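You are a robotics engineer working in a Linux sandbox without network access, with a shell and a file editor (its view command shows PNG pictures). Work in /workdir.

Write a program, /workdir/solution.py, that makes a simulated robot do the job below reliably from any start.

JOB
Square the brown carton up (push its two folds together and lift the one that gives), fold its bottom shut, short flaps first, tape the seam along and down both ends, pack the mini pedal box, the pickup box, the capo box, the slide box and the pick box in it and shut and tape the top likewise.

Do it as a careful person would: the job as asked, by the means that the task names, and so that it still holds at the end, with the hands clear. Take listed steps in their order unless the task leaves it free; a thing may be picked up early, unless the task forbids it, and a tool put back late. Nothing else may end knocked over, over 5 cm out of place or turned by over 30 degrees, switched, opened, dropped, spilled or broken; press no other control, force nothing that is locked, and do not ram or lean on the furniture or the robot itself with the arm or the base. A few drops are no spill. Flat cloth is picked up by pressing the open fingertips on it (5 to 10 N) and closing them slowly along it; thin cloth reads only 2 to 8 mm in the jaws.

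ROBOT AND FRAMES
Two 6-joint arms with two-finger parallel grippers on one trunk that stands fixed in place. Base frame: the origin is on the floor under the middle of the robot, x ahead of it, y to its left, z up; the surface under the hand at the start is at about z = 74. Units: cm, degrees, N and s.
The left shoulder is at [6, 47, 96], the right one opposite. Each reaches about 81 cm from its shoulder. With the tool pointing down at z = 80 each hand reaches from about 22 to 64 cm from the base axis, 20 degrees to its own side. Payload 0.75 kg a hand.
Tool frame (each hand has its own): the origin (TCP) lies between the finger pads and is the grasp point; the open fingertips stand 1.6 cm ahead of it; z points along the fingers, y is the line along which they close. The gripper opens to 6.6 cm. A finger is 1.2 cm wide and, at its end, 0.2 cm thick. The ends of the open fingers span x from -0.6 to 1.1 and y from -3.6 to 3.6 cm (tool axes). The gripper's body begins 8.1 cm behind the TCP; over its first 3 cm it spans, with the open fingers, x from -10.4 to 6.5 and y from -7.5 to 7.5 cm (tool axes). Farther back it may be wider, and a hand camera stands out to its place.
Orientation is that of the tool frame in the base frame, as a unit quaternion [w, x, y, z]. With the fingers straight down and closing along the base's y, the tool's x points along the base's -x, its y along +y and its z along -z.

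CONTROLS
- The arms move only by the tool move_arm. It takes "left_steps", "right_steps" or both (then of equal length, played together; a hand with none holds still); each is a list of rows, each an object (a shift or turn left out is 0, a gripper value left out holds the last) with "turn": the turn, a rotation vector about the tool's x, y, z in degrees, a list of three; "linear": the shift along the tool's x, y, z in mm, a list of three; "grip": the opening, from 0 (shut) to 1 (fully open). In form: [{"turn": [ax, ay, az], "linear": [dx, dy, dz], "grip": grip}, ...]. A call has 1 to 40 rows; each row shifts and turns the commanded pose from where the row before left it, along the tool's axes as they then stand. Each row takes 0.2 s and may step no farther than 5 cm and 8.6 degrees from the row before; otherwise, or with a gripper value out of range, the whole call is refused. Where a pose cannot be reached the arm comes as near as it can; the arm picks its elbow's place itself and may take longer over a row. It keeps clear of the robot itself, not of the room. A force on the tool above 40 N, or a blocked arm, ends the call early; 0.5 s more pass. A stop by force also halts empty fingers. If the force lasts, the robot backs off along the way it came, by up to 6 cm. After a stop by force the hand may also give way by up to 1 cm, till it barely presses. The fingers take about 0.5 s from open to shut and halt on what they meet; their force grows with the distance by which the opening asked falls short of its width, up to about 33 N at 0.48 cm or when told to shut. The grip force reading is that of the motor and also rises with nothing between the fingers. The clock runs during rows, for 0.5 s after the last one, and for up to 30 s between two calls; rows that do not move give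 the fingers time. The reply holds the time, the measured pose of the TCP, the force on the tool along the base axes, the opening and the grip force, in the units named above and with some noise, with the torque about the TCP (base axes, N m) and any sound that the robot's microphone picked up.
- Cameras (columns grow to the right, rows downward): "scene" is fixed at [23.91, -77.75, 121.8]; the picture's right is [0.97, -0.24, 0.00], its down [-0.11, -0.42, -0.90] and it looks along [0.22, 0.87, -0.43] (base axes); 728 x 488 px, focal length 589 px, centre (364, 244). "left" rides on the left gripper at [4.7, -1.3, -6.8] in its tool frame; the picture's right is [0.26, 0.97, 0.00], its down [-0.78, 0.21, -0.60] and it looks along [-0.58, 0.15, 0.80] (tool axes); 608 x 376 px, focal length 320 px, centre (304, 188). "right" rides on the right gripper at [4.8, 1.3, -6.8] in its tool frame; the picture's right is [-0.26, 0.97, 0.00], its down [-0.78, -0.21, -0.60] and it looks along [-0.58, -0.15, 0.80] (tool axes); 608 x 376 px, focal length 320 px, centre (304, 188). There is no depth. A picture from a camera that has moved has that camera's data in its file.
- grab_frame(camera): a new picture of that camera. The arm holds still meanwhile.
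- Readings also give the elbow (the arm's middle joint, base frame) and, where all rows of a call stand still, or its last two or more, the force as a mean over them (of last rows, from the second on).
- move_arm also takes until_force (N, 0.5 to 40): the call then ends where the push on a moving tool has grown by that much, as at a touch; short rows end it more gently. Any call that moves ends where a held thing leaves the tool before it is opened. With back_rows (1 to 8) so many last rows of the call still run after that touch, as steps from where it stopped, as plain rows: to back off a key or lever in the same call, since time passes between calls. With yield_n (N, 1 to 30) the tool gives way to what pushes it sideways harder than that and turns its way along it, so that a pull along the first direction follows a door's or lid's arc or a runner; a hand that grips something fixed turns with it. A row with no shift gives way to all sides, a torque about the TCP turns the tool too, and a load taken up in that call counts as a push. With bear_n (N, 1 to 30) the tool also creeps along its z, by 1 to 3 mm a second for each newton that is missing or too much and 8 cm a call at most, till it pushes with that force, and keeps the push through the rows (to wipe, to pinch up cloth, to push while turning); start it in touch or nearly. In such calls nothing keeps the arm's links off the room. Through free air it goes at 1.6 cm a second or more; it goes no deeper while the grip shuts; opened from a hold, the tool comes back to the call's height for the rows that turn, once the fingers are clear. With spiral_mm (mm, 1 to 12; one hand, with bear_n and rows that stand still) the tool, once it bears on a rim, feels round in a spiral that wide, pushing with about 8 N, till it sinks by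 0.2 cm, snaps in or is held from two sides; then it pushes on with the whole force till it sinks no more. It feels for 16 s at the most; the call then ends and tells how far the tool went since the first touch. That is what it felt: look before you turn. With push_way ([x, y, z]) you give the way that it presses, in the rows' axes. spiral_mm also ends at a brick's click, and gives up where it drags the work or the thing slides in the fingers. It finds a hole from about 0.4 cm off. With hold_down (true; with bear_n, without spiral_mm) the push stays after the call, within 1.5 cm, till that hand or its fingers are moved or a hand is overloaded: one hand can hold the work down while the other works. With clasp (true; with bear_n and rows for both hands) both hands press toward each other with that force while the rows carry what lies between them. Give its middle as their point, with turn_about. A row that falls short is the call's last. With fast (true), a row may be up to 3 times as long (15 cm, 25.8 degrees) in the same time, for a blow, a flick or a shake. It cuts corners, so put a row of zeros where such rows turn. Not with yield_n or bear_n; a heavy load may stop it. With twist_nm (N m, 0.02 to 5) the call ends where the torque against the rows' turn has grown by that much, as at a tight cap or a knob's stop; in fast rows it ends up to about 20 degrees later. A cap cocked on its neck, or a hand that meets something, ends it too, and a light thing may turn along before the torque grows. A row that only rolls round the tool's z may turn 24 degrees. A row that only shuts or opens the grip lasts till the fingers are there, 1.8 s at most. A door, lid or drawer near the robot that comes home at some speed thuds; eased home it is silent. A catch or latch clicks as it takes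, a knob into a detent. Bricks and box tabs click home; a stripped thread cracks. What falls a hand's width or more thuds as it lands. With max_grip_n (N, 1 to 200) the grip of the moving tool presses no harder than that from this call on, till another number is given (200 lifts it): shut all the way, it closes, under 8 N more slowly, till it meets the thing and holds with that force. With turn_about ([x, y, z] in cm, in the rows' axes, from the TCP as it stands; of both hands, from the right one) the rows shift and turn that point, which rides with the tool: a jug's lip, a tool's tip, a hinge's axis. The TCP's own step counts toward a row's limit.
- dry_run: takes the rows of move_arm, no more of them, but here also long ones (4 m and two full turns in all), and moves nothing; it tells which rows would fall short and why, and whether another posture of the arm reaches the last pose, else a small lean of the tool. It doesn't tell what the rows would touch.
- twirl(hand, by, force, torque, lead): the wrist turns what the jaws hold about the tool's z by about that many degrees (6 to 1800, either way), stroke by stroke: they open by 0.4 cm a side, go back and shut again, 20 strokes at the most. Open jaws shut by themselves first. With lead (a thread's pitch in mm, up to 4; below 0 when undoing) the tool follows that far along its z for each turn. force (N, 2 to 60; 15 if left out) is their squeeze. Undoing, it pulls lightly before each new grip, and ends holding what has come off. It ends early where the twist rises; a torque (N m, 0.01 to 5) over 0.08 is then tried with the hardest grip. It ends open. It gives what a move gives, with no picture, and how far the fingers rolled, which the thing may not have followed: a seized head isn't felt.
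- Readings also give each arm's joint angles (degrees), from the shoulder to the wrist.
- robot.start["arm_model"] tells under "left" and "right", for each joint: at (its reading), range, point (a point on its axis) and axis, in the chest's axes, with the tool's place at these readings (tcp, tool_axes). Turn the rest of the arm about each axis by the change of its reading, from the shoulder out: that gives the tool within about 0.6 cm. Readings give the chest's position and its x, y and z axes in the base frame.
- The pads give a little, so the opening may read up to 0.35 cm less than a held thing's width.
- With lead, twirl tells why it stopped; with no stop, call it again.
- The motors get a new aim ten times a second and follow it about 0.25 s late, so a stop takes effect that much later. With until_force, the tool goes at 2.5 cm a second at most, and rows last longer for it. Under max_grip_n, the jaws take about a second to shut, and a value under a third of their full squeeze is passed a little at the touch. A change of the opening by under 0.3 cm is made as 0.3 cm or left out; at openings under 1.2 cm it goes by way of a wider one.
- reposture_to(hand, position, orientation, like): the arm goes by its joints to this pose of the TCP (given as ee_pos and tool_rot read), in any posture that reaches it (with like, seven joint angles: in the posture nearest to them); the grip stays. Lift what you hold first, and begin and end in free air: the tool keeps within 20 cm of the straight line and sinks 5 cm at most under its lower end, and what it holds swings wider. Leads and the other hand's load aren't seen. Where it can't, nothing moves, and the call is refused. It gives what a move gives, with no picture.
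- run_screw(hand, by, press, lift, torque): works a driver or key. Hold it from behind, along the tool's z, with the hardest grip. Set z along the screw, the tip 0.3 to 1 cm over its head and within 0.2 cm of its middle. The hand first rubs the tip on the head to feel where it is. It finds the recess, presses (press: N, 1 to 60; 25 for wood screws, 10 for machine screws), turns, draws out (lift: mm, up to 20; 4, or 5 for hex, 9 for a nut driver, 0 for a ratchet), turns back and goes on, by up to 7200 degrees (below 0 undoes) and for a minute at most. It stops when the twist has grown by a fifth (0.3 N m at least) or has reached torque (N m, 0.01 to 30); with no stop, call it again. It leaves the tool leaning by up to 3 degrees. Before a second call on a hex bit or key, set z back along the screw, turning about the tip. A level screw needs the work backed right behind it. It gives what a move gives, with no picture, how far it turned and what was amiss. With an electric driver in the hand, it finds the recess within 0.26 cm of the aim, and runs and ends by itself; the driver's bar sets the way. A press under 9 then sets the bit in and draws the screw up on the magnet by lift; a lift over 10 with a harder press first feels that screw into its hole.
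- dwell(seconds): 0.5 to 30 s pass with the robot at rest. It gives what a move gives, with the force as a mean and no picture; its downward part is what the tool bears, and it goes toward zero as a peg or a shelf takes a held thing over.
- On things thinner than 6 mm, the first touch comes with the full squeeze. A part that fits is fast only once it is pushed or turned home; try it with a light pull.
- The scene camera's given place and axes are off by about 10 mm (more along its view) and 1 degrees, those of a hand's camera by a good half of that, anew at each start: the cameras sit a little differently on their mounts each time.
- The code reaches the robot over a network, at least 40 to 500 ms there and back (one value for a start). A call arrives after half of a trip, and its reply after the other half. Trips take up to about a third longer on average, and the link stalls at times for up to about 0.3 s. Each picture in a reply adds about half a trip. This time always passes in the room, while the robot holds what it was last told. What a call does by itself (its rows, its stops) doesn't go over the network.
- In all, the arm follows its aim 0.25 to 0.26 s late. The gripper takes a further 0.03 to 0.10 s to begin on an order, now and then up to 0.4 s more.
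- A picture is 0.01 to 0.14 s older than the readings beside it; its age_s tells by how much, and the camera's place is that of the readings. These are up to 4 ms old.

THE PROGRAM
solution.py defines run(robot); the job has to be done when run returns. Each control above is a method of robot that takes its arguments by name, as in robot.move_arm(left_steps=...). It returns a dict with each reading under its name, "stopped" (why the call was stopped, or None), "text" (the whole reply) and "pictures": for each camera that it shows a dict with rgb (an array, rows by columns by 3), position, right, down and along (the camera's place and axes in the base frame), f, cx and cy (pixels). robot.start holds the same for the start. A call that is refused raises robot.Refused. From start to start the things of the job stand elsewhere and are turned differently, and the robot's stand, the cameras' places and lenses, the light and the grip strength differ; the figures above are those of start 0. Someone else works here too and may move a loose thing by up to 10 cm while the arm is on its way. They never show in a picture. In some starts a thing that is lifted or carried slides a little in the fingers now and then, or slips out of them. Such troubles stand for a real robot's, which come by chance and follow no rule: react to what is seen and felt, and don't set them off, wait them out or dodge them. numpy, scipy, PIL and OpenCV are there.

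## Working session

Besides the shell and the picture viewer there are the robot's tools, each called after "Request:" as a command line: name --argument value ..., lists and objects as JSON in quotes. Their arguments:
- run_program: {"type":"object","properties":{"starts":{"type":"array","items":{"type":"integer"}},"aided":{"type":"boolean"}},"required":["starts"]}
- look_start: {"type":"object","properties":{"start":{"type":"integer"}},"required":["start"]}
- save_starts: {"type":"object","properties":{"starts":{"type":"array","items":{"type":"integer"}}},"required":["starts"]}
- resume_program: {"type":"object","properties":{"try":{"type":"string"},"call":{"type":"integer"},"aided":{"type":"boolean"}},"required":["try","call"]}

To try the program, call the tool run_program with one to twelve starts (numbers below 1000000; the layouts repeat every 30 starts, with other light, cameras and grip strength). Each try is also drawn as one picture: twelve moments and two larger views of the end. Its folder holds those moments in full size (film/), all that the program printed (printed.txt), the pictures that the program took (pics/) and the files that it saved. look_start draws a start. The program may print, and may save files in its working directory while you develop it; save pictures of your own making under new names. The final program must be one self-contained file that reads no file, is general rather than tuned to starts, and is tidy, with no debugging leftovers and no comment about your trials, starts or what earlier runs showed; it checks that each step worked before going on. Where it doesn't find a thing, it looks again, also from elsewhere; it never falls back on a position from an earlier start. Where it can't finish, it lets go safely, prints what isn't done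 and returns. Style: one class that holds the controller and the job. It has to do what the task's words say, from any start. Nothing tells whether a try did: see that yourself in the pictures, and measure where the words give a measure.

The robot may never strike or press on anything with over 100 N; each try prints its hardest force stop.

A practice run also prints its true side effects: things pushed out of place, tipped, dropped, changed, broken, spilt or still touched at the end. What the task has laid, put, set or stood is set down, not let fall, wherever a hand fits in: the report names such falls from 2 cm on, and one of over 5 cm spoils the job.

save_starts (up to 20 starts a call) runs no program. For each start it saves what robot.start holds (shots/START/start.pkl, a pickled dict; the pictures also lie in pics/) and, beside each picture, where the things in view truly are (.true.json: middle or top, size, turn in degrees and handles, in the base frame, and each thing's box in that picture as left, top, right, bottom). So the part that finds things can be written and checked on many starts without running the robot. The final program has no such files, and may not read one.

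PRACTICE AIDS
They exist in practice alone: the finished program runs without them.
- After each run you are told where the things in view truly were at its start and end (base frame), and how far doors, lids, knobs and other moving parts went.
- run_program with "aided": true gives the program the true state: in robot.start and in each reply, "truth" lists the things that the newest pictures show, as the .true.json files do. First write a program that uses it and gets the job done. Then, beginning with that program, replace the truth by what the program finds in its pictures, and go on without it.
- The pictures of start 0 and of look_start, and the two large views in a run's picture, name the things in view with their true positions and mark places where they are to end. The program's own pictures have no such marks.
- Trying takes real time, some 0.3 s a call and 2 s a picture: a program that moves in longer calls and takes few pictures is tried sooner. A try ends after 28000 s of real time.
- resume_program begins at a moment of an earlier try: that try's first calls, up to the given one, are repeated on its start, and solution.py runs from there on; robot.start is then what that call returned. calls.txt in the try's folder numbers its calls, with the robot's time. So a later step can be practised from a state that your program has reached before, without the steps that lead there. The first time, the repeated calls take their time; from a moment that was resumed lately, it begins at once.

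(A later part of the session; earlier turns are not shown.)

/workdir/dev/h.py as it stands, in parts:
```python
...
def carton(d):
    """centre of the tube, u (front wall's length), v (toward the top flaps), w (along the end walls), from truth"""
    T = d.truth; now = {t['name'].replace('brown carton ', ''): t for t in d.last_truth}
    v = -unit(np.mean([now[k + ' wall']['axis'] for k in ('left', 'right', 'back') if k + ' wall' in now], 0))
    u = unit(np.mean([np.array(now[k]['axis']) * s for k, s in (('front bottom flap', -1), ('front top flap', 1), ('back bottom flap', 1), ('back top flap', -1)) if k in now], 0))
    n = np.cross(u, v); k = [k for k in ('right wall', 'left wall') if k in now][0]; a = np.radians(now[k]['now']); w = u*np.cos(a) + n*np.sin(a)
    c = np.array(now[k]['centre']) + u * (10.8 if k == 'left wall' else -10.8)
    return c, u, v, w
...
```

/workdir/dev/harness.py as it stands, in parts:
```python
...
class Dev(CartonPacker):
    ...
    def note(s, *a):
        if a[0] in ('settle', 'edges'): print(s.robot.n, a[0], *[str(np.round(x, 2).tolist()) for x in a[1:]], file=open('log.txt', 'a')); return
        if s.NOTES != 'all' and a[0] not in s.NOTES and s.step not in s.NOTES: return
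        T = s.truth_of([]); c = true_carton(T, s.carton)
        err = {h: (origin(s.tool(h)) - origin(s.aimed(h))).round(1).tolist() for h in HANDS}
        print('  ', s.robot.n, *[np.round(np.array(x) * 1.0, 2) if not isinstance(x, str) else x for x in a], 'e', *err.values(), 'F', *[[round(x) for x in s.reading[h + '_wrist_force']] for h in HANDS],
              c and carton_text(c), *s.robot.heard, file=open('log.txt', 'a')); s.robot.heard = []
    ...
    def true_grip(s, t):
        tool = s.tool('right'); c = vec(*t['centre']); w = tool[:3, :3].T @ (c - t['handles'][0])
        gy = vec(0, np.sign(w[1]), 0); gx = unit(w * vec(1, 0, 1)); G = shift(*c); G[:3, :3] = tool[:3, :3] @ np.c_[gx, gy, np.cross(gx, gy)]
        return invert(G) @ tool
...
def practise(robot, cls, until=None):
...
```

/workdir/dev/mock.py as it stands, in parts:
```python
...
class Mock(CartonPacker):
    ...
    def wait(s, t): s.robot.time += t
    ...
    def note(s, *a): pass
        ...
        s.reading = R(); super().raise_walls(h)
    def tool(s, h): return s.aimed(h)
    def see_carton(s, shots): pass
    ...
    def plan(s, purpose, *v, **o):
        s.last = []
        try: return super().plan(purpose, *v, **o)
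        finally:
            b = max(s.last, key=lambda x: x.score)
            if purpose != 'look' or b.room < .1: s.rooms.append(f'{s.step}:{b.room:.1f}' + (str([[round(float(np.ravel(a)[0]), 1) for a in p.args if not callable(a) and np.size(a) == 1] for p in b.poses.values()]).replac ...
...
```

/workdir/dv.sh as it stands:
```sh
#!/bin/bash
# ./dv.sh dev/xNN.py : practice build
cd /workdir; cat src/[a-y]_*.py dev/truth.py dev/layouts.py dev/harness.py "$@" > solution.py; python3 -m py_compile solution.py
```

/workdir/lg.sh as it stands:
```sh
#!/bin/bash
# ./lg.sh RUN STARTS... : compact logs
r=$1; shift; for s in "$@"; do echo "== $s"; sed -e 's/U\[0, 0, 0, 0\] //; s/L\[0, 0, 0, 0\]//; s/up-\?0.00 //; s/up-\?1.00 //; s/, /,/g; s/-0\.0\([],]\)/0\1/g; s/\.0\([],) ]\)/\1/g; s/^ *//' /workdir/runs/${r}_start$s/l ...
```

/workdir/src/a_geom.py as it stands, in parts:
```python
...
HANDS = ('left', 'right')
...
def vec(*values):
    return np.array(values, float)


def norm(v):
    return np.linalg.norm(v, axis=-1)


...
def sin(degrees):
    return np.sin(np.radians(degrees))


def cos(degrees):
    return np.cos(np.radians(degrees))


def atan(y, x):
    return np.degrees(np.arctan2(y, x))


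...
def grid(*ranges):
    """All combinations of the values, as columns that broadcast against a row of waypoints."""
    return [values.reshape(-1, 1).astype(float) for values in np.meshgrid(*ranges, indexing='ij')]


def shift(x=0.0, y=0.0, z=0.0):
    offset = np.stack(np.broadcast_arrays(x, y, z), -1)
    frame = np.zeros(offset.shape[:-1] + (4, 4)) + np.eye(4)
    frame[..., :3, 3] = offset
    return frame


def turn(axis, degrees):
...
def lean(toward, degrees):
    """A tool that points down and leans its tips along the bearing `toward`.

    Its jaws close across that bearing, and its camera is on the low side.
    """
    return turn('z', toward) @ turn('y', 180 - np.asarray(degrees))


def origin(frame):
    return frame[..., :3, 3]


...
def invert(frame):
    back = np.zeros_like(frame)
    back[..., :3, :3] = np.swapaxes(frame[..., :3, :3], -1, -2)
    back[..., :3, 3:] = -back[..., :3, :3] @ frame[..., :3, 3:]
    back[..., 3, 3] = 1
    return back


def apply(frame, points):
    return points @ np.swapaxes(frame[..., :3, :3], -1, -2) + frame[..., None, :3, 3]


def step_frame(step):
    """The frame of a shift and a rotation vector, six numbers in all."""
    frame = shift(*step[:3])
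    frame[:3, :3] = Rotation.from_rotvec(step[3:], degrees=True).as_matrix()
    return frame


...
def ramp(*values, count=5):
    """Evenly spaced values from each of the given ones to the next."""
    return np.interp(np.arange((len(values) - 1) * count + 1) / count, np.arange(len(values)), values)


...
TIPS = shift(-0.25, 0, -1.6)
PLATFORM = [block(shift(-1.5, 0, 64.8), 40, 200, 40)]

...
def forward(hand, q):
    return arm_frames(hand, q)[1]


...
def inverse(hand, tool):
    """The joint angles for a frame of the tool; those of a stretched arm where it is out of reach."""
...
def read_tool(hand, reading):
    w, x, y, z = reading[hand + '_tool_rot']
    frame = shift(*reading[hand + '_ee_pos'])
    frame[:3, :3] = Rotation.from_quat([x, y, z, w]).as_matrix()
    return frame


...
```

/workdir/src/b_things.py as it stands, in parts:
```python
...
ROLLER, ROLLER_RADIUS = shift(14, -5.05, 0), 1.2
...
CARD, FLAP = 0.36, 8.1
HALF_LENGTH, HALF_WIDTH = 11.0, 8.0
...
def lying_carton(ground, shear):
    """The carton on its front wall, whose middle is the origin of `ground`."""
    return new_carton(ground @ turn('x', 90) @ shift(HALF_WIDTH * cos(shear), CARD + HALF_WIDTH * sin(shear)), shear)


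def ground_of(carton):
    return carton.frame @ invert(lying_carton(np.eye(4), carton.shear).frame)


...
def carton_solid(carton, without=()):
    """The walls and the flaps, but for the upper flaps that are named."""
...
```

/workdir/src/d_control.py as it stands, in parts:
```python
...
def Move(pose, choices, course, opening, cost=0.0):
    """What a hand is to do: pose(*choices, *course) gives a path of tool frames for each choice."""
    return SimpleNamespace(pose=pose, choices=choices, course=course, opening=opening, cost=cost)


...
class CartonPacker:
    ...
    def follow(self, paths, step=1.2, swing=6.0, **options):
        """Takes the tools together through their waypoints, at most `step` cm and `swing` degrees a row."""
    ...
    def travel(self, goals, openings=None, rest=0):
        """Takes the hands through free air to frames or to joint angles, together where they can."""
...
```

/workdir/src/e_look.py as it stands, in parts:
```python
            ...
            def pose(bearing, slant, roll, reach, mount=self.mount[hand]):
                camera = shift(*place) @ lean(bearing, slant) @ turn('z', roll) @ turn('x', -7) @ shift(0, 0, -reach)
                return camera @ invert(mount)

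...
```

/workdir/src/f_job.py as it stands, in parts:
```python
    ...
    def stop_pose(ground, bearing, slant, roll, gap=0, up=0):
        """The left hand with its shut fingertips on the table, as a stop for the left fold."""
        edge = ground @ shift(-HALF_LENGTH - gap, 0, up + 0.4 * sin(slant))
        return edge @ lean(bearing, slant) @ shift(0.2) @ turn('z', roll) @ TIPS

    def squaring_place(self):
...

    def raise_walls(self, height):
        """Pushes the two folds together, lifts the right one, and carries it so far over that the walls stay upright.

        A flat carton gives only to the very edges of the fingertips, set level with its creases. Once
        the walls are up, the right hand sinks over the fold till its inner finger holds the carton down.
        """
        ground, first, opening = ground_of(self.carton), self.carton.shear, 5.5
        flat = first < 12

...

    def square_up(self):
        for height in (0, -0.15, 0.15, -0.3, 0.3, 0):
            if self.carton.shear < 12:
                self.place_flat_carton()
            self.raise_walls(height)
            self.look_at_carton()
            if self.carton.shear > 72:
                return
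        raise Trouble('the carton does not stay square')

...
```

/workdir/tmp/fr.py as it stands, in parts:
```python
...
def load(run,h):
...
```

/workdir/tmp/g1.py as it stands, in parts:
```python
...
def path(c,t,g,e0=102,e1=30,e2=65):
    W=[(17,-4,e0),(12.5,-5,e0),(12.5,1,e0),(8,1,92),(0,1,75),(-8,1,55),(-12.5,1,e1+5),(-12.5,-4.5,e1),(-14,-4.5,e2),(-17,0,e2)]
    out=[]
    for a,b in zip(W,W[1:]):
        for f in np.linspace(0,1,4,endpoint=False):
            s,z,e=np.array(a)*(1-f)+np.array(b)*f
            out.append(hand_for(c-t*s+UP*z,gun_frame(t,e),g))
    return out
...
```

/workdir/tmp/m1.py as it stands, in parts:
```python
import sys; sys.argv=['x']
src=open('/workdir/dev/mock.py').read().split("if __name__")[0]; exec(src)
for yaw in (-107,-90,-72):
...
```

```bash
cd /workdir && ./lg.sh 052 3 12 0 | cut -c1-150
```

```text
== 3
carton (39.4,-18.4,74.6,-96) sh2 
A0.45 B-0.1 s16 args[0,-75] l0 -0.10 table -0.05 e 0.13 -0.04 -0.06 F 6 6 9 8 6 sh28 z78.1
carton (39.4,-17.8,74.7,-97) sh2 
A0.27 B-0.1 s16 args[0,-90] l0 -0.13 table -0.05 e 0.01 -0.00 -0.05 F 5 2 sh14 z78.4
carton (39.5,-17.2,74.7,-98) sh2 
A0.6 B-0.1 s16 args[0,-63] l0 -0.09 table -0.06 e 0.03 0.09 -0.20 F 5 2 sh16 z78.2
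carton (39.5,-16.4,74.7,-99) sh2 
A0.45 B-0.3 s16 args[0,-75] l0 -0.09 table -0.04 e 0.05 0.04 -0.14 F 5 3 4 5 7 11 14 15 17 20 22 sh25 z77.8
carton (39.5,-16.1,74.7,-100) sh2 
carton (39,-19,74.7,-95) sh2 
A0.45 B0.1 s16 args[0,-75] l0 -0.09 table -0.06 e 0.12 -0.08 -0.11 F 5 2 sh16 z78.3
carton (39.2,-18.4,74.7,-96) sh2 
A0.27 B0.1 s16 args[0,-90] l0 -0.12 table -0.05 e 0.08 0.05 -0.10 F 6 4 5 5 7 9 10 12 16 18 17 sh27 z78.0
carton (39,-16.4,74.8,-96) sh3 
A0.45 B-0.5 s16 args[0,-75] l0 -0.11 table -0.03 e 0.07 0.02 -0.10 F 5 2 sh16 z78.5
carton (39,-16,74.7,-97) sh2 
carton (39,-18.7,74.6,-95) sh2 
A0.45 B-0.1 s16 args[0,-75] l0 -0.09 table -0.04 e 0.03 -0.05 -0.03 F 5 3 4 4 6 9 12 15 17 20 22 sh27 z78.0
== 12
carton (35.6,-32.5,74.6,-91) sh2 
A0.45 B-0.1 s16 args[7,75] l0 -0.11 table 0.16 e -0.04 -0.06 0.02 F 7 6 8 7 5 sh29 z78.2
carton (35.6,-32.6,74.7,-92) sh2 
A0.27 B-0.1 s16 args[14,105] l0 -0.20 table 0.16 e -0.07 -0.07 0.19 F 7 3 sh17 z78.2
carton (35.8,-32.7,74.7,-92) sh2 
A0.6 B-0.1 s16 args[14,63] l0 -0.15 table 0.17 e -0.01 -0.06 0.14 F 6 3 4 5 7 10 13 15 19 20 22 sh28 z78.1
carton (36.1,-32.9,74.7,-92) sh3 
A0.45 B-0.3 s16 args[14,75] l0 -0.17 table 0.16 e 0.00 -0.04 0.12 F 5 3 3 5 5 6 8 9 11 10 12 sh31 z78.4
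carton (36.2,-33,74.8,-93) sh3 
A0.45 B0.1 s16 args[21,75] l0 -0.16 table 0.18 e -0.05 -0.14 0.28 F 7 2 sh18 z78.3
carton (36.4,-33.1,74.7,-93) sh2 
A0.27 B0.1 s16 args[21,90] l0 -0.22 table 0.13 e -0.04 -0.05 0.13 F 6 2 sh18 z78.3
carton (36.4,-33.2,74.7,-93) sh2 
A0.45 B-0.5 s16 args[21,75] l0 -0.16 table 0.16 e 0.03 0.02 -0.11 F 5 2 sh18 z78.3
carton (36.6,-33.3,74.7,-94) sh2 
A0.45 B-0.1 s16 args[21,75] l0 -0.17 table 0.19 e 0.09 0.05 -0.02 F 8 1 sh17 z78.2
== 0
carton (37.5,-20.1,74.6,-97) sh2 
A0.45 B-0.1 s16 args[0,-75] l0 -0.06 table -0.14 e 0.12 -0.01 -0.07 F 5 4 8 8 6 9 12 14 18 18 22 sh26 z77.9
carton (37.4,-20.5,74.7,-100) sh2 
A0.27 B-0.1 s16 args[0,-90] l0 -0.10 table -0.10 e 0.08 -0.05 -0.04 F 5 3 5 4 7 12 10 13 15 17 20 sh26 z77.9
carton (37.1,-19,74.8,-101) sh3 
A0.6 B-0.1 s16 args[0,-63] l0 -0.06 table -0.10 e 0.06 0.06 -0.16 F 4 2 4 4 6 9 11 13 17 18 19 sh26 z77.9
carton (37.1,-19,74.8,-102) sh3 
carton (37,-20.5,74.7,-96) sh2 
A0.45 B-0.3 s16 args[0,-75] l0 -0.07 table -0.10 e 0.03 0.03 -0.07 F 3 3 3 5 8 11 13 14 16 19 22 sh27 z77.9
carton (37,-20.9,74.7,-97) sh3 
A0.45 B0.1 s16 args[0,-75] l0 -0.07 table -0.10 e 0.07 -0.01 -0.07 F 5 2 sh15 z78.3
carton (37.1,-21.1,74.7,-98) sh2 
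A0.27 B0.1 s16 args[0,-90] l0 -0.11 table -0.12 e 0.06 0.07 -0.04 F 6 2 sh16 z78.2
carton (37.1,-21.4,74.7,-100) sh2 
A0.45 B-0.5 s16 args[0,-75] l0 -0.08 table -0.13 e 0.07 -0.08 -0.07 F 4 2 4 5 6 6 9 11 10 10 10 sh29 z78.3
carton (37.1,-21.7,74.8,-102) sh3 
carton (36.8,-20.5,74.6,-95) sh2 
A0.45 B-0.1 s16 args[0,-75] l0 -0.09 table -0.11 e -0.00 0.02 0.02 F 5 1 sh15 z78.2
```

```bash
cd /workdir && cat > tmp/k2.py <<'EOF'
import pickle, glob, re
exec(open('src/a_geom.py').read())
np.set_printoptions(precision=2, suppress=True, linewidth=200)
def jac(hand,q):
    T=forward(hand,q); J=np.zeros((6,6))
    for i in range(6):
        d=np.zeros(6); d[i]=.01; T2=forward(hand,q+d); J[:3,i]=(origin(T2)-origin(T))/.01; J[3:,i]=Rotation.from_matrix(T2[:3,:3]@T[:3,:3].T).as_rotvec()/.01
    return J*180/np.pi   # per rad
D=[]
for f in glob.glob('runs/05[012]_start*/moves.pkl'):
    st,M,E=pickle.load(open(f,'rb')); cmd={h:read_tool(h,st) for h in HANDS}; bad=False; prev=None
    for n,name,k,o in M:
        if name=='move_arm':
            for h in HANDS:
                for r in k.get(h+'_steps') or []: cmd[h]=cmd[h]@step_frame(np.r_[np.array(r['linear'])/10,r['turn']])
            if k.get('bear_n'): bad={*(bad or ()),*[h for h in HANDS if k.get(h+'_steps')]}
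        if o.get('stopped') or 'out of reach' in o.get('text',''): break
        for h in HANDS:
            if bad and h in bad: continue
            q=inverse(h,read_tool(h,o)); qc=inverse(h,cmd[h]); W=np.r_[o[h+'_wrist_force'],np.array(o[h+'_ft_torque'])*100]
            D.append((h=='left',*q,*(qc-q),*(jac(h,q).T@W)/100))
D=np.array(D); print(D.shape)
q=D[:,1:7]; e=D[:,7:13]; t=D[:,13:]
fore=sin(q[:,1]+q[:,2]); load=sin(q[:,1]+11)+.67*fore
import sys; sys.path.insert(0,'tmp')
import cv2
im=np.full((600,1200,3),255,np.uint8)
for j in range(6):
    ee=e[:,j]+(1.13*load if j==1 else .42*fore if j==2 else 0)
    A=np.c_[ee,np.ones(len(ee))]; c=np.linalg.lstsq(A,-t[:,j],rcond=None)[0]; print(j,c,np.std(A@c+t[:,j]),ee.min(),ee.max(),t[:,j].min(),t[:,j].max())
    for a,b,l in zip(ee,-t[:,j],D[:,0]): cv2.circle(im,(int(200+400*(j%3)+a/np.abs(ee).max()*190),int(150+300*(j//3)-b/np.abs(t[:,j]).max()*140)),1,(255,0,0) if l else (0,0,255),-1)
cv2.imwrite('tmp/s.png',im)
EOF
python3 tmp/k2.py
```

```text
(1214, 19)
0 [ 1.49 -0.22] 1.0513567977128326 -2.1244619410306598 2.057875702343157 -2.9302368772487575 6.3767472179957005
1 [ 1.31 -0.94] 1.3349718054816746 -1.3316252010161738 3.44417898059598 -11.987412691782417 4.419378593813472
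2 [ 2.75 -1.45] 2.0181072521400734 -1.233700001952033 2.2539345147442593 -8.509353954268345 6.412127503733007
3 [ 0.14 -0.03] 0.36169072703327704 -2.7610024455811226 1.2485652641497693 -1.115735350404887 1.3037120427505782
4 [1.47 0.14] 1.6560382097143904 -1.6197666061831626 1.0785857270233805 -5.6460424750995415 4.6533304752383655
5 [0.01 0.  ] 0.05277259248356055 -1.373491986090185 2.162307633196207 -0.216717327966857 0.2643847497224162
```

View /workdir/tmp/s.png

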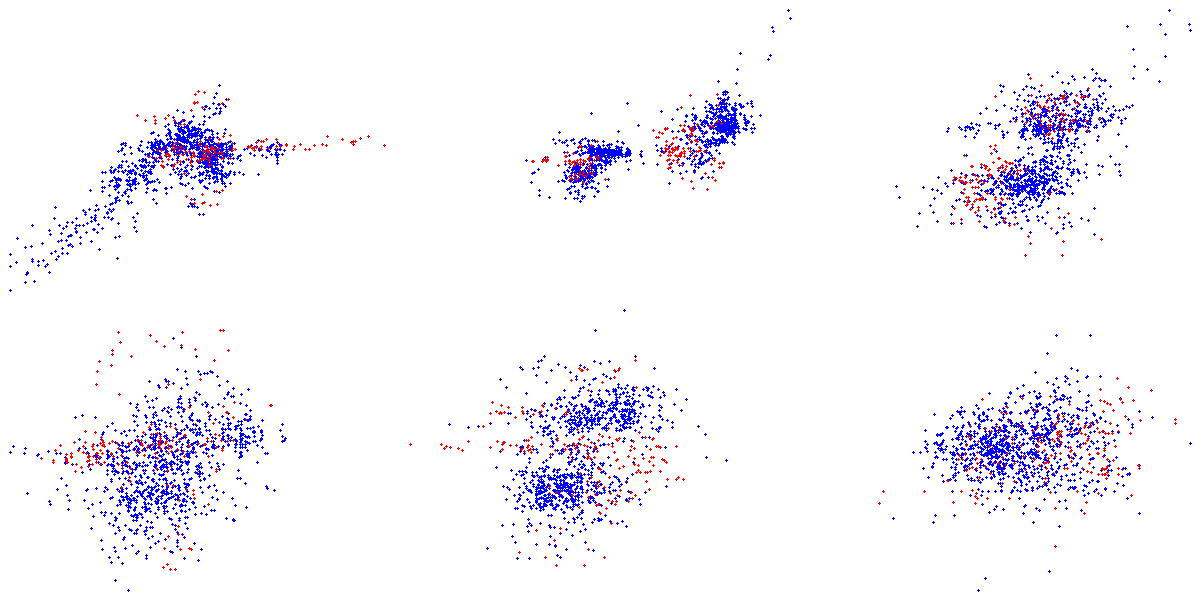

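```bash
cd /workdir && cat >> tmp/k2.py <<'EOF'
print('diffs')
im=np.full((600,1200,3),255,np.uint8)
for left in (0,1):
  S=D[D[:,0]==left]; d=np.diff(S,axis=0); ok=np.abs(d[:,1:7]).max(1)<3
  d=d[ok]
  for j in range(6):
    a,b=d[:,7+j],-d[:,13+j]; m=np.abs(a)>.15
    if m.sum()>3: print(left,j,m.sum(),np.percentile(b[m]/a[m],[25,50,75]))
    for x,y in zip(a,b): cv2.circle(im,(int(200+400*(j%3)+x*100),int(150+300*(j//3)-y*25)),1,(255,0,0) if left else (0,0,255),-1)
cv2.imwrite('tmp/s.png',im)
EOF
python3 tmp/k2.py | tail -13
```

```text
diffs
0 0 7 [0.24 0.59 0.9 ]
0 1 5 [-3.24 -2.85 -1.13]
0 2 22 [3.52 5.11 6.05]
0 3 12 [-0.14  0.16  0.48]
0 4 16 [-2.15 -0.95 -0.77]
0 5 19 [0.08 0.22 0.41]
1 0 159 [0.81 2.57 4.04]
1 1 130 [-1.82  1.23  3.47]
1 2 195 [1.21 2.77 4.42]
1 3 200 [-0.22  0.14  0.52]
1 4 153 [-1.25  0.48  1.83]
1 5 205 [-0.06  0.01  0.13]
```

View /workdir/tmp/s.png

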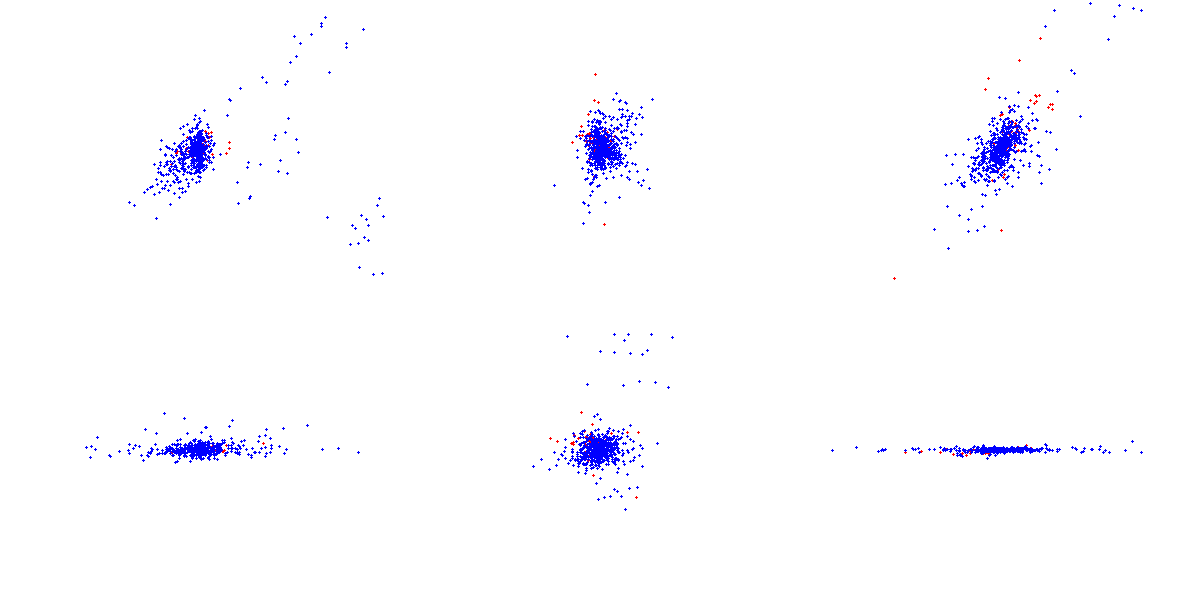

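```bash
cd /workdir && cat > tmp/k3.py <<'EOF'
exec(open('tmp/k2.py').read().split('D=[]')[0])
for f in sorted(glob.glob('runs/05[12]_start*/moves.pkl')):
    st,M,E=pickle.load(open(f,'rb')); cmd={h:read_tool(h,st) for h in HANDS}; seq=[]; out=0
    for n,name,k,o in M:
        if name=='move_arm':
            for h in HANDS:
                for r in k.get(h+'_steps') or []: cmd[h]=cmd[h]@step_frame(np.r_[np.array(r['linear'])/10,r['turn']])
        R=k.get('right_steps')
        if R and not k.get('left_steps') and len(R)<=5 and sum(norm(np.array(r['linear'])) for r in R)<13 and o['right_finger_force']>1 and o['right_grip_width']>5:
            q=inverse('right',read_tool('right',o)); seq.append((inverse('right',cmd['right'])-q, jac('right',q).T@np.r_[o['right_wrist_force'],np.array(o['right_ft_torque'])*100]/100, o['right_finger_force'], np.array(o['right_wrist_force'])))
        else:
            if len(seq)>=4 and seq[-1][2]-seq[0][2]>4 and out<3:
                out+=1; de,dt,df,dF=[seq[-1][i]-seq[0][i] for i in range(4)]; print(f[5:16],'de',de,'dt',-dt,'ff %.1f'%df,dF)
            seq=[]
EOF
python3 tmp/k3.py
```

```text
051_start0/ de [ 1.6   0.3  -0.5   0.68  0.36  0.55] dt [ 3.81  0.83 -1.05  1.27  0.39  0.13] ff 5.2 [ -0.7 -13.3   5.5]
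051_start12 de [1.27 0.15 0.23 0.99 0.09 0.28] dt [2.73 0.47 0.35 0.89 0.76 0.  ] ff 4.4 [-1.2 -8.6  1.2]
051_start12 de [ 0.99  0.07  0.26  0.83  0.42 -0.39] dt [ 2.85  0.24 -0.4   1.11  0.52  0.04] ff 4.2 [-3.5 -9.   1.7]
051_start3/ de [ 1.32  0.02  0.    0.97 -0.24 -0.14] dt [ 2.97 -0.55 -2.28  0.79 -0.23 -0.18] ff 4.8 [-3.4 -9.5  1.2]
051_start3/ de [ 1.5   0.02 -0.17  0.93  0.06  0.39] dt [ 3.44  0.32 -1.07  1.05  0.23  0.03] ff 5.1 [ -0.7 -10.5   2.8]
052_start0/ de [ 1.26  0.55 -0.15  1.75 -0.28 -0.37] dt [ 4.58  1.44 -1.24  1.93 -0.69  0.06] ff 6.9 [ -1.7 -16.    8.1]
052_start0/ de [ 1.95  0.42 -0.16  1.29 -0.6   0.13] dt [ 5.5   1.37 -1.97  2.21 -0.72 -0.05] ff 7.7 [ -3.4 -19.6   8.5]
052_start0/ de [ 1.79  0.01 -0.07  1.74 -0.77 -0.01] dt [ 4.7   1.37 -2.16  2.04 -1.13  0.03] ff 7.7 [ -3.2 -17.8   9.4]
052_start12 de [2.72 2.03 0.57 2.   0.63 0.27] dt [ 7.28  5.25  4.14  3.02  1.34 -0.04] ff 8.7 [ -1.9 -23.6  17. ]
052_start12 de [2.29 2.   0.56 1.65 0.63 0.65] dt [6.46 4.92 3.07 2.11 0.55 0.26] ff 4.1 [ -4.4 -21.9  16.7]
052_start3/ de [ 2.09  0.43 -0.28  2.15 -0.48 -0.31] dt [ 5.93  2.18 -0.79  2.27 -0.66  0.12] ff 9.1 [  0.6 -18.1   9.8]
052_start3/ de [ 2.16  0.36 -0.01  1.78 -0.59  0.17] dt [ 5.28  1.57 -1.97  2.38 -1.05  0.15] ff 6.2 [ -3.4 -17.9   8.6]
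052_start3/ de [ 2.55  0.53  0.11  1.71 -0.89  0.33] dt [ 6.97  2.02 -1.71  2.71 -1.13 -0.03] ff 9.0 [ -2.1 -22.2  10.8]
```

```bash
cd /workdir && python3 - <<'EOF'
import pickle
st,M,E=pickle.load(open('runs/051_start12/moves.pkl','rb'))
for n,name,k,o in M:
    if n>=88: print(n,len(k.get('right_steps')),o['text'][:900].replace('\n',' | ')); print([[round(x,1) for x in r['linear']] for r in k['right_steps']][-6:])
EOF
ls runs/051_start12/film
```

```text
88 12 time_s: 181.5 | left_ee_pos: [35.77, -14.53, 74.65] | left_tool_rot: [0.362, 0.929, 0.038, 0.062] | left_wrist_force: [-4.5, 11.4, 8.2] | left_ft_torque: [0.08, -0.09, -0.09] | left_grip_width: 0.0 | left_finger_force: 25.3 | left_joint angles: [60.8, 62.5, 0.0, 58.1, 34.2, 20.9, -142.4] | left_elbow: [20.32, 21.41, 104.6] | right_ee_pos: [35.15, -49.19, 84.58] | right_tool_rot: [0.011, 0.032, 0.992, 0.123] | right_wrist_force: [-1.1, -5.8, -8.2] | right_ft_torque: [-0.25, -0.32, -0.15] | right_grip_width: 5.57 | right_finger_force: 2.3 | right_joint angles: [-13.8, 4.7, 0.0, 130.9, 19.1, 47.7, -23.5] | right_elbow: [14.19, -49.0, 125.4] | right joints allow a turn about the tool's z of: [200.0, -150.0] | chest position: [0.01, 0.01, 96.0] | chest axes: [[1.0, 0.0, 0.0], [0.0, 1.0, 0.0], [0.0, 0.0, 1.0]]
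[[-0.1, 0.6, -4.7], [-0.1, 0.9, -4.5], [-0.1, 0.9, -4.5], [-0.1, 1.2, -4.3], [-0.1, 1.2, -4.3], [0.0, 0.0, 0.0]]
89 15 time_s: 185.8 | left_ee_pos: [35.53, -14.39, 74.65] | left_tool_rot: [0.365, 0.928, 0.041, 0.059] | left_wrist_force: [10.0, -14.2, -6.4] | left_ft_torque: [0.14, 0.03, -0.11] | left_grip_width: 0.0 | left_finger_force: 25.5 | left_joint angles: [60.9, 62.0, 0.0, 59.4, 36.2, 20.2, -144.0] | left_elbow: [20.3, 21.41, 104.8] | right_ee_pos: [35.96, -38.41, 92.22] | right_tool_rot: [0.025, 0.029, 0.991, 0.127] | right_wrist_force: [-2.1, -3.9, 0.6] | right_ft_torque: [-0.06, 0.12, 0.04] | right_grip_width: 5.5 | right_finger_force: 0.6 | right_joint angles: [7.1, -5.5, 0.0, 125.3, 16.9, 56.2, 1.4] | right_elbow: [9.0, -46.6, 126.42] | left joints allow a turn about the tool's z of: [30.0, -320.0] | right joints allow a turn about the tool's z of: [170.0, -170.0] | chest position: [0.01, 0.01, 96.0] | chest axes: [[1.0, 0.0, 0.0], [0.0, 1.0, 0.0], [0.0, 0.0, 1.0]]
[[-0.1, 9.4, -2.5], [-0.1, 9.6, -2.0], [-0.0, 9.7, -1.4], [-0.0, 9.8, -0.8], [0.0, 9.8, -0.2], [-0.2, 9.5, 1.7]]
90 4 time_s: 187.3 | left_ee_pos: [35.48, -14.34, 74.65] | left_tool_rot: [0.363, 0.929, 0.04, 0.059] | left_wrist_force: [-5.1, 11.0, 4.6] | left_ft_torque: [-0.15, -0.17, 0.16] | left_grip_width: 0.0 | left_finger_force: 25.8 | left_joint angles: [60.9, 62.0, 0.0, 59.4, 35.8, 20.4, -143.8] | left_elbow: [20.2, 21.4, 104.8] | right_ee_pos: [36.14, -38.13, 92.29] | right_tool_rot: [0.031, 0.034, 0.99, 0.13] | right_wrist_force: [-1.9, 0.0, 0.5] | right_ft_torque: [-0.02, -0.15, -0.17] | right_grip_width: 5.5 | right_finger_force: 0.5 | right_joint angles: [7.4, -5.7, 0.0, 125.4, 17.3, 55.5, 2.2] | right_elbow: [8.88, -46.59, 126.41] | right joints allow a turn about the tool's z of: [170.0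, -170.0] | chest position: [-0.01, 0.03, 96.0] | chest axes: [[1.0, 0.0001, 0.0003], [-0.0001, 1.0, -0.0002], [-0.0003, 0.0002, 1.0]] | stops so far: 1, the hardest at 51 N | stopped in row 4 (right hand): the force on the tool passed its limit at 
[[4.8, -2.0, 13.9], [1.0, 1.5, 4.3], [0.1, 1.4, 3.7], [0.0, 0.0, 0.0]]
00_0s.png
01_14s.png
02_37s.png
03_59s.png
04_78s.png
05_89s.png
06_105s.png
07_114s.png
08_131s.png
09_143s.png
10_167s.png
11_187s.png
```

```bash
cd /workdir && python3 - <<'EOF'
s=open('src/f_job.py').read()
a=s.index("    def raise_walls(self"); b=s.index("    def square_up(self")
new='''    def plan_squaring(self, ground, first):
        """The left hand as a stop, and the right one with the edge of its outer finger at the right fold."""
        opening = 5.5

        def lifter(aside, roll, shear, gap=0, up=0):
            edge = shift(HALF_LENGTH + 2 * HALF_WIDTH * cos(shear) + gap, aside, CARD + 2 * HALF_WIDTH * sin(shear) + up)
            return ground @ edge @ lean(180, 16) @ shift(-opening / 2) @ turn('z', roll) @ TIPS

        bearing, slant, roll = stops = grid(range(-21, 36, 7), (40, 44), np.r_[-114:-65:6, 66:115:6])
        corners = apply(lean(bearing, slant) @ turn('z', roll), TIP_CORNERS)[:, 0]
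        lead = corners[np.arange(len(corners)), corners[..., 0].argmax(-1), 2] - corners[..., 2].min(-1)
        lifters, shears = grid((-1, 0, 1), (-90, 90)), vec(first, first, 50, 82, 82, 105, 135)
        course = vec(1.5, 1, -0.6, 0, 3, 12, 14), vec(6, 0, 0, 0, 6, 12, 16)
        moves = {'left': Move(partial(self.stop_pose, ground), stops, course, 0,
                              np.abs(bearing) / 40 - slant / 20 + 8 * np.abs(lead - 0.45)[:, None]),
                 'right': Move(lifter, lifters, (shears, np.r_[1, [0] * 6], np.r_[6, [0] * 6]), opening, np.abs(lifters[0]) / 4)}
        poses = self.plan('square the carton up', moves, touch=('table', 'carton'), carton=carton_solid(lying_carton(ground, shears)))
        self.travel({'left': poses['left'](1.5, 6)[0], 'right': poses['right'](first, 1.5, 6)[0]}, {'left': 0, 'right': opening})
        return poses['left'], poses['right']

    def open_folds(self, ground, stop, lifter, level):
        """Pushes the two folds together and lifts the right one, and tells whether the carton gave.

        It gives only to the very edges of the fingertips, set level with its creases; so the right
        hand first feels for the table.
        """
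        def off(hand, pose):
            return origin(invert(ground) @ self.tool(hand) @ invert(pose[0]) @ ground)

        def edge(hand, pose, *place):
            return origin(invert(ground) @ self.tool(hand) @ invert(pose[0]) @ ground @ shift(*place))

        def fold():
            return edge('right', lifter(0), HALF_LENGTH + 2 * HALF_WIDTH, 0, CARD)

        def span():
            return norm(fold() - edge('left', stop(0, 0), -HALF_LENGTH, 0, CARD))

        flat = CARD + 2 * HALF_WIDTH * sin(2)
        self.follow({'left': stop(vec(1.5, 1.1), vec(1.8, 0.8)), 'right': lifter(2, vec(1.5, 1.1), vec(1, 0))}, rest=1, free=True)
        self.follow({'left': stop(0.7, -0.4), 'right': lifter(2, 1.1, -flat - 0.4)}, step=0.3, rest=1)
        up = level = level + np.clip(fold()[2], -0.3, 0.3)
        for left, right, above in ((0.7, vec(1.1, 1, 0.7), vec(0.6, 0.2, 0)), (0.1, 0.2, 0)):
            self.follow({'left': stop(left, -0.4), 'right': lifter(2, right, up + above)}, step=0.25, rest=1)
            up -= fold()[2] - flat - level
        self.follow({'left': stop(-0.6, -0.4), 'right': lifter(2, -0.6, up)}, step=0.3, rest=1)
        shut, shears = span(), ramp(2, 29, count=8)
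        self.note('squeezed', level, up, shut, self.reading['right_finger_force'])
        # Till it gives, the carton tilts as a whole, and its fold swings wider than an opening wall would.
        gaps = np.sqrt(38 ** 2 - (2 * HALF_WIDTH * sin(shears)) ** 2) - 2 * HALF_LENGTH - 2 * HALF_WIDTH * cos(shears) - 0.6
        self.follow({'right': lifter(shears, gaps, up)}, step=0.8, rest=1)
        for gap in gaps[-1] - np.arange(0.5, 3.1, 0.5):
            self.follow({'right': lifter(29, gap, up)}, step=0.3, rest=1)
            push = self.reading['right_finger_force']
            self.note('squeezed', gap, span(), push)
            if span() < shut - 0.65 - push / 30:
                return True
            if push > 10:
                break
        self.follow({'right': lifter(shears[::-1], np.r_[gaps[:0:-1], 1], up)}, step=1.5)
        self.follow({'left': stop(vec(1, 1), vec(0.3, 6)), 'right': lifter(2, vec(1, 1), vec(1, 6))}, step=2.5, free=True)
        return False

    def raise_walls(self, level):
        """Opens the carton, and carries its right fold so far over that the walls stay upright."""
        ground, first = ground_of(self.carton), self.carton.shear
        stop, lifter = self.plan_squaring(ground, first)
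        if first >= 12:
            self.follow({'left': stop(vec(1.5, 1, -0.3), vec(1.5, -0.3, -0.3)), 'right': lifter(first, vec(1.5, 1, -0.3), -0.6)})
        elif self.open_folds(ground, stop, lifter, level):
            first = 33
        else:
            return
        self.follow({'left': stop(-0.2, -0.3), 'right': lifter(ramp(first, 80, count=14), 0, -0.4)})
        self.follow({'right': lifter(80, 0, -0.4)}, rest=10, bear_n=8, hold_down=True)
        self.note('upright', self.reading['right_finger_force'])
        self.follow({'left': stop(vec(1, 3, 12, 14), vec(0.5, 6, 12, 16))}, step=2.5, free=True)
        self.note('left gone')
        self.follow({'right': lifter(ramp(80, 137, count=12), 0, -0.4)}, bear_n=8, hold_down=True)
        self.note('over')
        self.wait(10)
        self.follow({'right': lifter(ramp(137, 84, count=12), 0, -0.4)}, step=1.5, bear_n=6)
        self.note('back')
        self.follow({'right': lifter(84, vec(0.8, 2, 3), vec(0.5, 2, 8))}, step=2, free=True)
        self.carton = lying_carton(ground, 82)

'''
s=s[:a]+new+s[b:]
s=s.replace("""        def off(hand, pose):
            return origin(invert(ground) @ self.tool(hand) @ invert(pose[0]) @ ground)

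""","")
s=s.replace("for height in (0, -0.15, 0.15, -0.3, 0.3, 0):","for level in (-0.05, -0.25, 0.1, -0.05, -0.25, 0.1):").replace("self.raise_walls(height)","self.raise_walls(level)")
s=s.replace("""        edge = ground @ shift(-HALF_LENGTH - gap, 0, up + 0.4 * sin(slant))
        return edge @ lean(bearing, slant) @ shift(0.2) @ turn('z', roll) @ TIPS
""","""        tips = lean(bearing, slant) @ turn('z', roll)
        corners = apply(tips, TIP_CORNERS)
        return ground @ shift(-HALF_LENGTH - gap - corners[..., 0].max(-1), 0, up - corners[..., 2].min(-1)) @ tips @ TIPS
""")
open('src/f_job.py','w').write(s)
s=open('src/a_geom.py').read()
s=s.replace("PLATFORM = [","TIP_CORNERS = np.array([(x, y, 0) for x in (-0.6, 0.6) for y in (-0.2, 0.2)])\nPLATFORM = [")
open('src/a_geom.py','w').write(s)
s=open('dev/mock.py').read()
a=s.index("    def raise_walls"); b=s.index("    def tool(s, h)")
s=s[:a]+"    def open_folds(s, *a):\n        s.reading = {'right_finger_force': 2}; super().open_folds(*a); return True\n"+s[b:]
open('dev/mock.py','w').write(s)
EOF
OMP_NUM_THREADS=1 python3 dev/mock.py -v u=stand 0 18 28 12 2>&1 | cut -c1-360
```

```text
0 ok 116s cpu4 room:2.0[[37,-13,0,90]] room:2.0[[0,0,180]] place:2.0[[37,-13,0,90]] place:2.0[[270,0,0]] place:2.0[[37,-13,0,90]] (36.4,-21.0,74.6,-94) square:2.0[[37,-13,0,90]] square:2.0[[0,44,-78],[0,90]] stand:1.7[[-1,3,0,-10,14,0]] (40.0,-14.0,87.1,-40)
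18 ok 107s cpu3 room:1.4[[35,-28,14,-90]] place:1.4[[35,-28,14,-90]] place:2.0[[300,0,180]] place:1.4[[35,-28,14,-90]] (34.4,-36.0,74.6,-94) square:1.4[[35,-28,14,-90]] square:1.1[[21,44,78],[0,90]] stand:1.7[[0,3,0,-10,14,0]] (36.0,-22.0,87.1,-40)
28 ok 112s cpu3 room:1.9[[43,-19,0,-90]] room:2.0[[0,0,180]] place:1.9[[43,-19,0,-90]] place:2.0[[240,0,180]] place:1.9[[43,-19,0,-90]] (43.0,-27.0,74.6,-90) square:1.9[[43,-19,0,-90]] square:1.7[[7,44,-78],[0,90]] stand:2.0[[-1,3,0,-10,14,0]] (37.0,-15.0,87.1,-40)
12 ok 106s cpu3 room:2.0[[35,-25,14,90]] place:2.0[[35,-25,14,90]] place:2.0[[300,0,180]] place:2.0[[35,-25,14,90]] (34.9,-33.0,74.6,-91) square:2.0[[35,-25,14,90]] square:1.8[[7,44,78],[0,90]] stand:1.7[[-1,3,0,-10,14,0]] (37.0,-16.0,87.1,-40)
```

```bash
cd /workdir && python3 - <<'EOF'
s=open('dev/harness.py').read()
s=s.replace("""        print('  ', s.robot.n, *[np.round""","""        if 'red tape gun' in T and s.load['right'] is not None and c is not None and s.gun is None:
            g = s.true_grip(T['red tape gun']); R = invert(c.frame) @ s.tool('right') @ invert(g) @ ROLLER
            a = a + ('roller', origin(R) - vec(0, 0, 5.23), 'e%.0f phi%.0f' % (atan(-R[2, 0], R[0, 0]), atan(g[0, 2], -g[2, 2])))
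        a = a + tuple(str({k: v for k, v in t.items() if k in ('name', 'centre', 'size')}) for n, t in T.items() if 'tape' in n and 'gun' not in n)
        print('  ', s.robot.n, *[np.round""")
open('dev/harness.py','w').write(s)
EOF
cat > dev/x1.py <<'EOF'
class X(Dev):
    NOTES = ('squeezed', 'upright', 'back', 'over', 'pinch', 'stood', 'shorts', 'half', 'longs', 'tape', 'laid', 'handle')
def run(robot): practise(robot, X)
EOF
./dv.sh dev/x1.py; cat dev/e29.py; python3 - <<'EOF'
import json,glob
for f in sorted(glob.glob('/workdir/runs/051_start0/pics/16*.json'))[-2:]: print(f, open(f).read()[:300])
EOF
```

```text
def exp(d):
    def quiet(): d.pic('scene')
    def shorts(lam_end, first=False):
        quiet(); c, u = standing(d); f = np.cross(UP, u)
        def at(a, up=0):
            H = {}; lam = np.radians(lam_end); r = np.interp(a, [60,120,150], [6,4.5,3.2])
            for h in HANDS:
                s = SIDE[h]; n = -s*u; R = expm(u*np.radians(8)) @ frame(n*np.sin(lam) - UP*np.cos(lam), -u)
                H[h] = tipped(flap_tip(c - n*10.6 + f*1, UP, n, a, r) + UP*up, R)
            return H
        def to(a0, a1):
            W = [at(a) for a in np.linspace(a0,a1,int(abs(a1-a0)/10)+2)]
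            d.go(**{h: [w[h] for w in W] for h in HANDS}, step=1, quiet=True)
        if not first: d.jgo(**at(40, 7), flip={'left': False, 'right': False}, quiet=True); d.go(**at(40), quiet=True)
        to(40,155); d.call('dwell', seconds=10); show(d); to(155,55)
        d.rel(dl=UP*6+V(0,6,0), dr=UP*7+V(0,-6,0), sync=True, quiet=True); show(d)
    def longs():
        c, u = standing(d); f = np.cross(UP, u); c = c + UP*.4 - u*5
        RL = lean(az(-84), 50); RR = lean(f*.8 - u*.6, 30) @ Rz(np.pi)
        def at(a, r=6.5, out=0, up=0):
            return {h: tipped(flap_tip(c - n*7.8, UP, n, a, r) - n*out + UP*up, R) for h, n, R in (('left', -f, RL), ('right', f, RR))}
        d.jgo(**at(0, out=2, up=5), flip={'left': False, 'right': False}, quiet=True); d.go(**at(0, out=2), sync=True, quiet=True)
        def to(a0, a1):
            W = [at(a) for a in np.linspace(a0,a1,int(abs(a1-a0)/10)+2)]
            d.go(**{h: [w[h] for w in W] for h in HANDS}, step=1, quiet=True)
        to(0,40); show(d); d.call('dwell', seconds=3); show(d); ok = d.truth['front bottom flap']['now'] > 33; to(40,0); d.go(**at(0, out=2), quiet=True); d.go(**at(0, out=2, up=6), quiet=True)
        return ok
    for i, lam in enumerate((22, 19.5, 17)):
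        print('lam', lam); shorts(lam, i == 0)
        if longs(): break
/workdir/runs/051_start0/pics/163_right.json {"position": [42.11, -33.85, 104.46], "right": [0.9438, -0.2201, 0.2463], "down": [-0.3173, -0.8119, 0.49], "along": [0.0921, -0.5407, -0.8362], "f": 320.1, "cx": 304.0, "cy": 188.0, "age_s": 0.025}
/workdir/runs/051_start0/pics/169_scene.json {"position": [23.91, -77.75, 121.8], "right": [0.9701, -0.2429, 0.0], "down": [-0.1052, -0.42, -0.9014], "along": [0.2189, 0.8744, -0.433], "f": 588.9, "cx": 364.0, "cy": 244.0, "age_s": 0.017}
```

Request:
resume_program --try "051_start0" --call 155 --aided true

```text
start 0: the program ran to its end; ended at 418 s after 36 calls; force stops 0; side effects: none; picture: runs/053_start0/film.png
truly, at the start (base frame, cm): brown carton middle [43.8, -6.6, 74.2], turned -98.0 degrees; mini pedal box middle [48.1, 26.8, 76.6], turned -7.0 degrees; brown carton inside top [39.4, -6.0, 82.3], turned -98.0 degrees; pickup box middle [62.0, 25.0, 76.0], turned -7.0 degrees; capo box middle [44.0, 18.0, 75.6], turned -9.0 degrees; slide box middle [54.7, 16.7, 76.0], turned -9.0 degrees; pick box middle [64.4, 15.5, 75.4], turned -6.0 degrees; brown carton front bottom flap middle [34.8, -5.3, 74.2], turned to 0.0 degrees (shut 90.0, open 0.0); brown carton left bottom flap middle [35.6, -2.4, 74.8], turned to 0.0 degrees (shut 90.0, open 0.0); brown carton back bottom flap middle [32.5, -21.2, 75.1], turned to 0.0 degrees (shut 90.0, open 0.0); brown carton left wall middle [44.2, -3.7, 74.8], turned to 2.0 degrees (shut 90.0, open 0.0); brown carton back wall middle [41.5, -22.5, 75.1], turned to 178.0 degrees (shut 90.0, open 0.0); brown carton right bottom flap middle [32.4, -24.2, 74.5], turned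 to -0.0 degrees (shut 90.0, open 0.0); brown carton right wall middle [41.1, -25.5, 74.5], turned to 2.0 degrees (shut 90.0, open 0.0); brown carton left top flap middle [52.9, -4.9, 74.8], turned to 0.0 degrees (shut 90.0, open 0.0); brown carton front top flap middle [52.9, -8.0, 74.2], turned to 0.0 degrees (shut 90.0, open 0.0)
truly, at the end (base frame, cm): brown carton middle [33.0, 4.1, 87.1], turned 168.0 degrees; mini pedal box middle [48.1, 26.8, 76.6], turned -7.0 degrees; pickup box middle [62.0, 25.0, 76.0], turned -7.0 degrees; capo box middle [44.0, 18.0, 75.6], turned -9.0 degrees; slide box middle [54.7, 16.7, 76.0], turned -9.0 degrees; pick box middle [64.4, 15.5, 75.4], turned -6.0 degrees; brown carton front bottom flap middle [32.3, 0.9, 94.7], turned to 52.9 degrees (shut 90.0, open 0.0); brown carton back bottom flap middle [30.3, -9.4, 95.4], turned to 39.2 degrees (shut 90.0, open 0.0); brown carton left bottom flap middle [38.4, -5.4, 92.0], turned to 86.9 degrees (shut 90.0, open 0.0); brown carton right bottom flap middle [24.5, -2.4, 92.0], turned to 87.9 degrees (shut 90.0, open 0.0); brown carton left wall middle [42.4, -6.2, 87.1], turned to 90.6 degrees (shut 90.0, open 0.0); brown carton right wall middle [20.5, -1.6, 87.1], turned to 90.6 degrees (shut 90.0, open 0.0); brown carton back wall middle [29.8, -11.9, 87.1], turned to 89.4 degrees (shut 90.0, open 0.0); brown carton front top flap middle [33.0, 4.2, 78.0], turned to -0.6 degrees (shut 90.0, open 0.0); red tape gun middle [44.4, -41.7, 76.9], turned -13.0 degrees; brown carton left top flap middle [42.3, -6.2, 78.4], turned to 0.3 degrees (shut 90.0, open 0.0)
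truly, parts that move: brown carton front bottom flap turns from 90 (shut) to 0 (open) degrees: 0 at the start, -1.5 to 90.3 on the way, 52.9 at the end; brown carton left bottom flap turns from 90 (shut) to 0 (open) degrees: 0 at the start, 0 to 140.6 on the way, 86.9 at the end; brown carton back bottom flap turns from 90 (shut) to 0 (open) degrees: 0 at the start, -6.2 to 90.3 on the way, 39.2 at the end; brown carton left wall turns from 90 (shut) to 0 (open) degrees: 2 at the start, 2 to 135 on the way, 90.6 at the end; brown carton back wall turns from 90 (shut) to 0 (open) degrees: 178 at the start, 45 to 178 on the way, 89.4 at the end; brown carton right bottom flap turns from 90 (shut) to 0 (open) degrees: -0 at the start, -0 to 142.1 on the way, 87.9 at the end; brown carton right wall turns from 90 (shut) to 0 (open) degrees: 2 at the start, 2 to 135 on the way, 90.6 at the end; brown carton left top flap turns from 90 (shut) to 0 (open) degrees: 0 at the start, 0 to 0.4 on the way, 0.3 at the end
resumed /workdir/runs/051_start0/ck_tape.pkl
down:182@401 end 418
```

```bash
cd /workdir && ./lg.sh 053 0 | cut -c1-260; ls runs/053_start0/pics
```

```text
== 0
160 held roller [20.3  0.6  0.3] e99 phi42 e [0,-0.8,4.2] [-0.1,-0.1,0.1] F [-1,-3,25] [-6,-1,-3] (39.5,-15.7,87.1,-38) sh89 U[58,89,71,90] L[6,0,-3,0]
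162 roll [ 12.6  -5.5 102. ] roller [12.8  1.4 -5.6] e102 phi42 e [0,-0.9,4.2] [0.3,0.1,-0.4] F [-1,-1,24] [17,1,-3] (39.5,-15.8,87.1,-38) sh89 U[58,89,71,90] L[7,0,-3,0]
164 roll [  9.2  -0.3 102. ] roller [11.6  1.4 -0.9] e99 phi42 e [0,-0.9,4.2] [0.8,-0.7,-0.5] F [-2,1,24] [6,-2,-12] (39.5,-15.8,87.1,-38) sh89 U[58,89,71,90] L[7,0,-3,0] rip,rip
166 roll [ 5.   0.6 92. ] roller [9.4 1.4 1.3] e87 phi41 e [0,-0.9,4.2] [1.3,-1.4,0.8] F [-2,1,23] [20,-2,4] (39.5,-15.8,87.1,-38) sh89 U[58,89,71,90] L[7,0,-3,0]
172 roll [-11.4   0.6  38. ] roller [10.2  0.3  0.8] e43 phi56 e [-0.2,-0.2,-0.2] [1.4,-0.1,1.7] F [0,1,3] [11,-9,-1] (28.6,-2.6,87.8,-6) up0.99 sh92 U[42,89,65,90] L[-1,0,0,0]
174 roll [-11.1  -5.5  30. ] roller [10.1 -0.4 -0.5] e24 phi56 e [-0.2,-0.2,-0.3] [1.3,0.4,2.8] F [-2,2,3] [6,0,14] (28.8,-2.8,87.1,-2) sh92 U[38,89,78,89] L[2,0,0,0]
176 roll [-15.1  -4.5  65. ] roller [9.  0.9 0.7] e54 phi56 e [-0.2,-0.1,-0.4] [2.1,-0.7,3.8] F [-2,3,2] [9,8,13] (28.7,-2.7,87.1,-2) sh92 U[22,90,70,89] L[1,0,0,0]
178 roll [-17.6   0.   65. ] roller [8.  1.8 0.8] e66 phi56 e [-0.2,-0.1,-0.5] [2.5,-0.9,1.8] F [-2,3,3] [10,-14,-2] (28.1,-2.3,87.8,-2) up0.99 sh92 U[35,92,59,90] L[1,0,-1,0]
180 roll [-18.6   6.   65. ] roller [8.2 2.7 1.3] e85 phi56 e [-0.2,-0.1,-0.6] [0.8,-0.4,0.8] F [-2,4,2] [4,-15,-8] (27.1,-1.5,89.9,3) up0.91 sh89 U[39,88,58,90] L[1,0,-1,0]
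185 laid roller [ 34.5 -39.5 -15.5] e0 phi9 e [-0.1,0,0.1] [0.4,0,0.3] F [8,-7,-1] [-1,0,10] (31.4,-3.9,87.1,-12) sh91 U[39,87,53,90] L[1,0,-1,0] snap
carton (31.4,-3.9,87.1,-12) sh91 U[39,87,53,88] L[1,0,-1,1]
193_scene.json
193_scene.png
195_scene.json
195_scene.png
197_scene.json
197_scene.png
199_scene.json
199_scene.png
206_scene.json
206_scene.png
208_scene.json
208_scene.png
210_scene.json
210_scene.png
212_scene.json
212_scene.png
214_scene.json
214_scene.png
219_scene.json
219_scene.png
223_left.json
223_left.png
224_right.json
224_right.png
225_scene.json
225_scene.png
```

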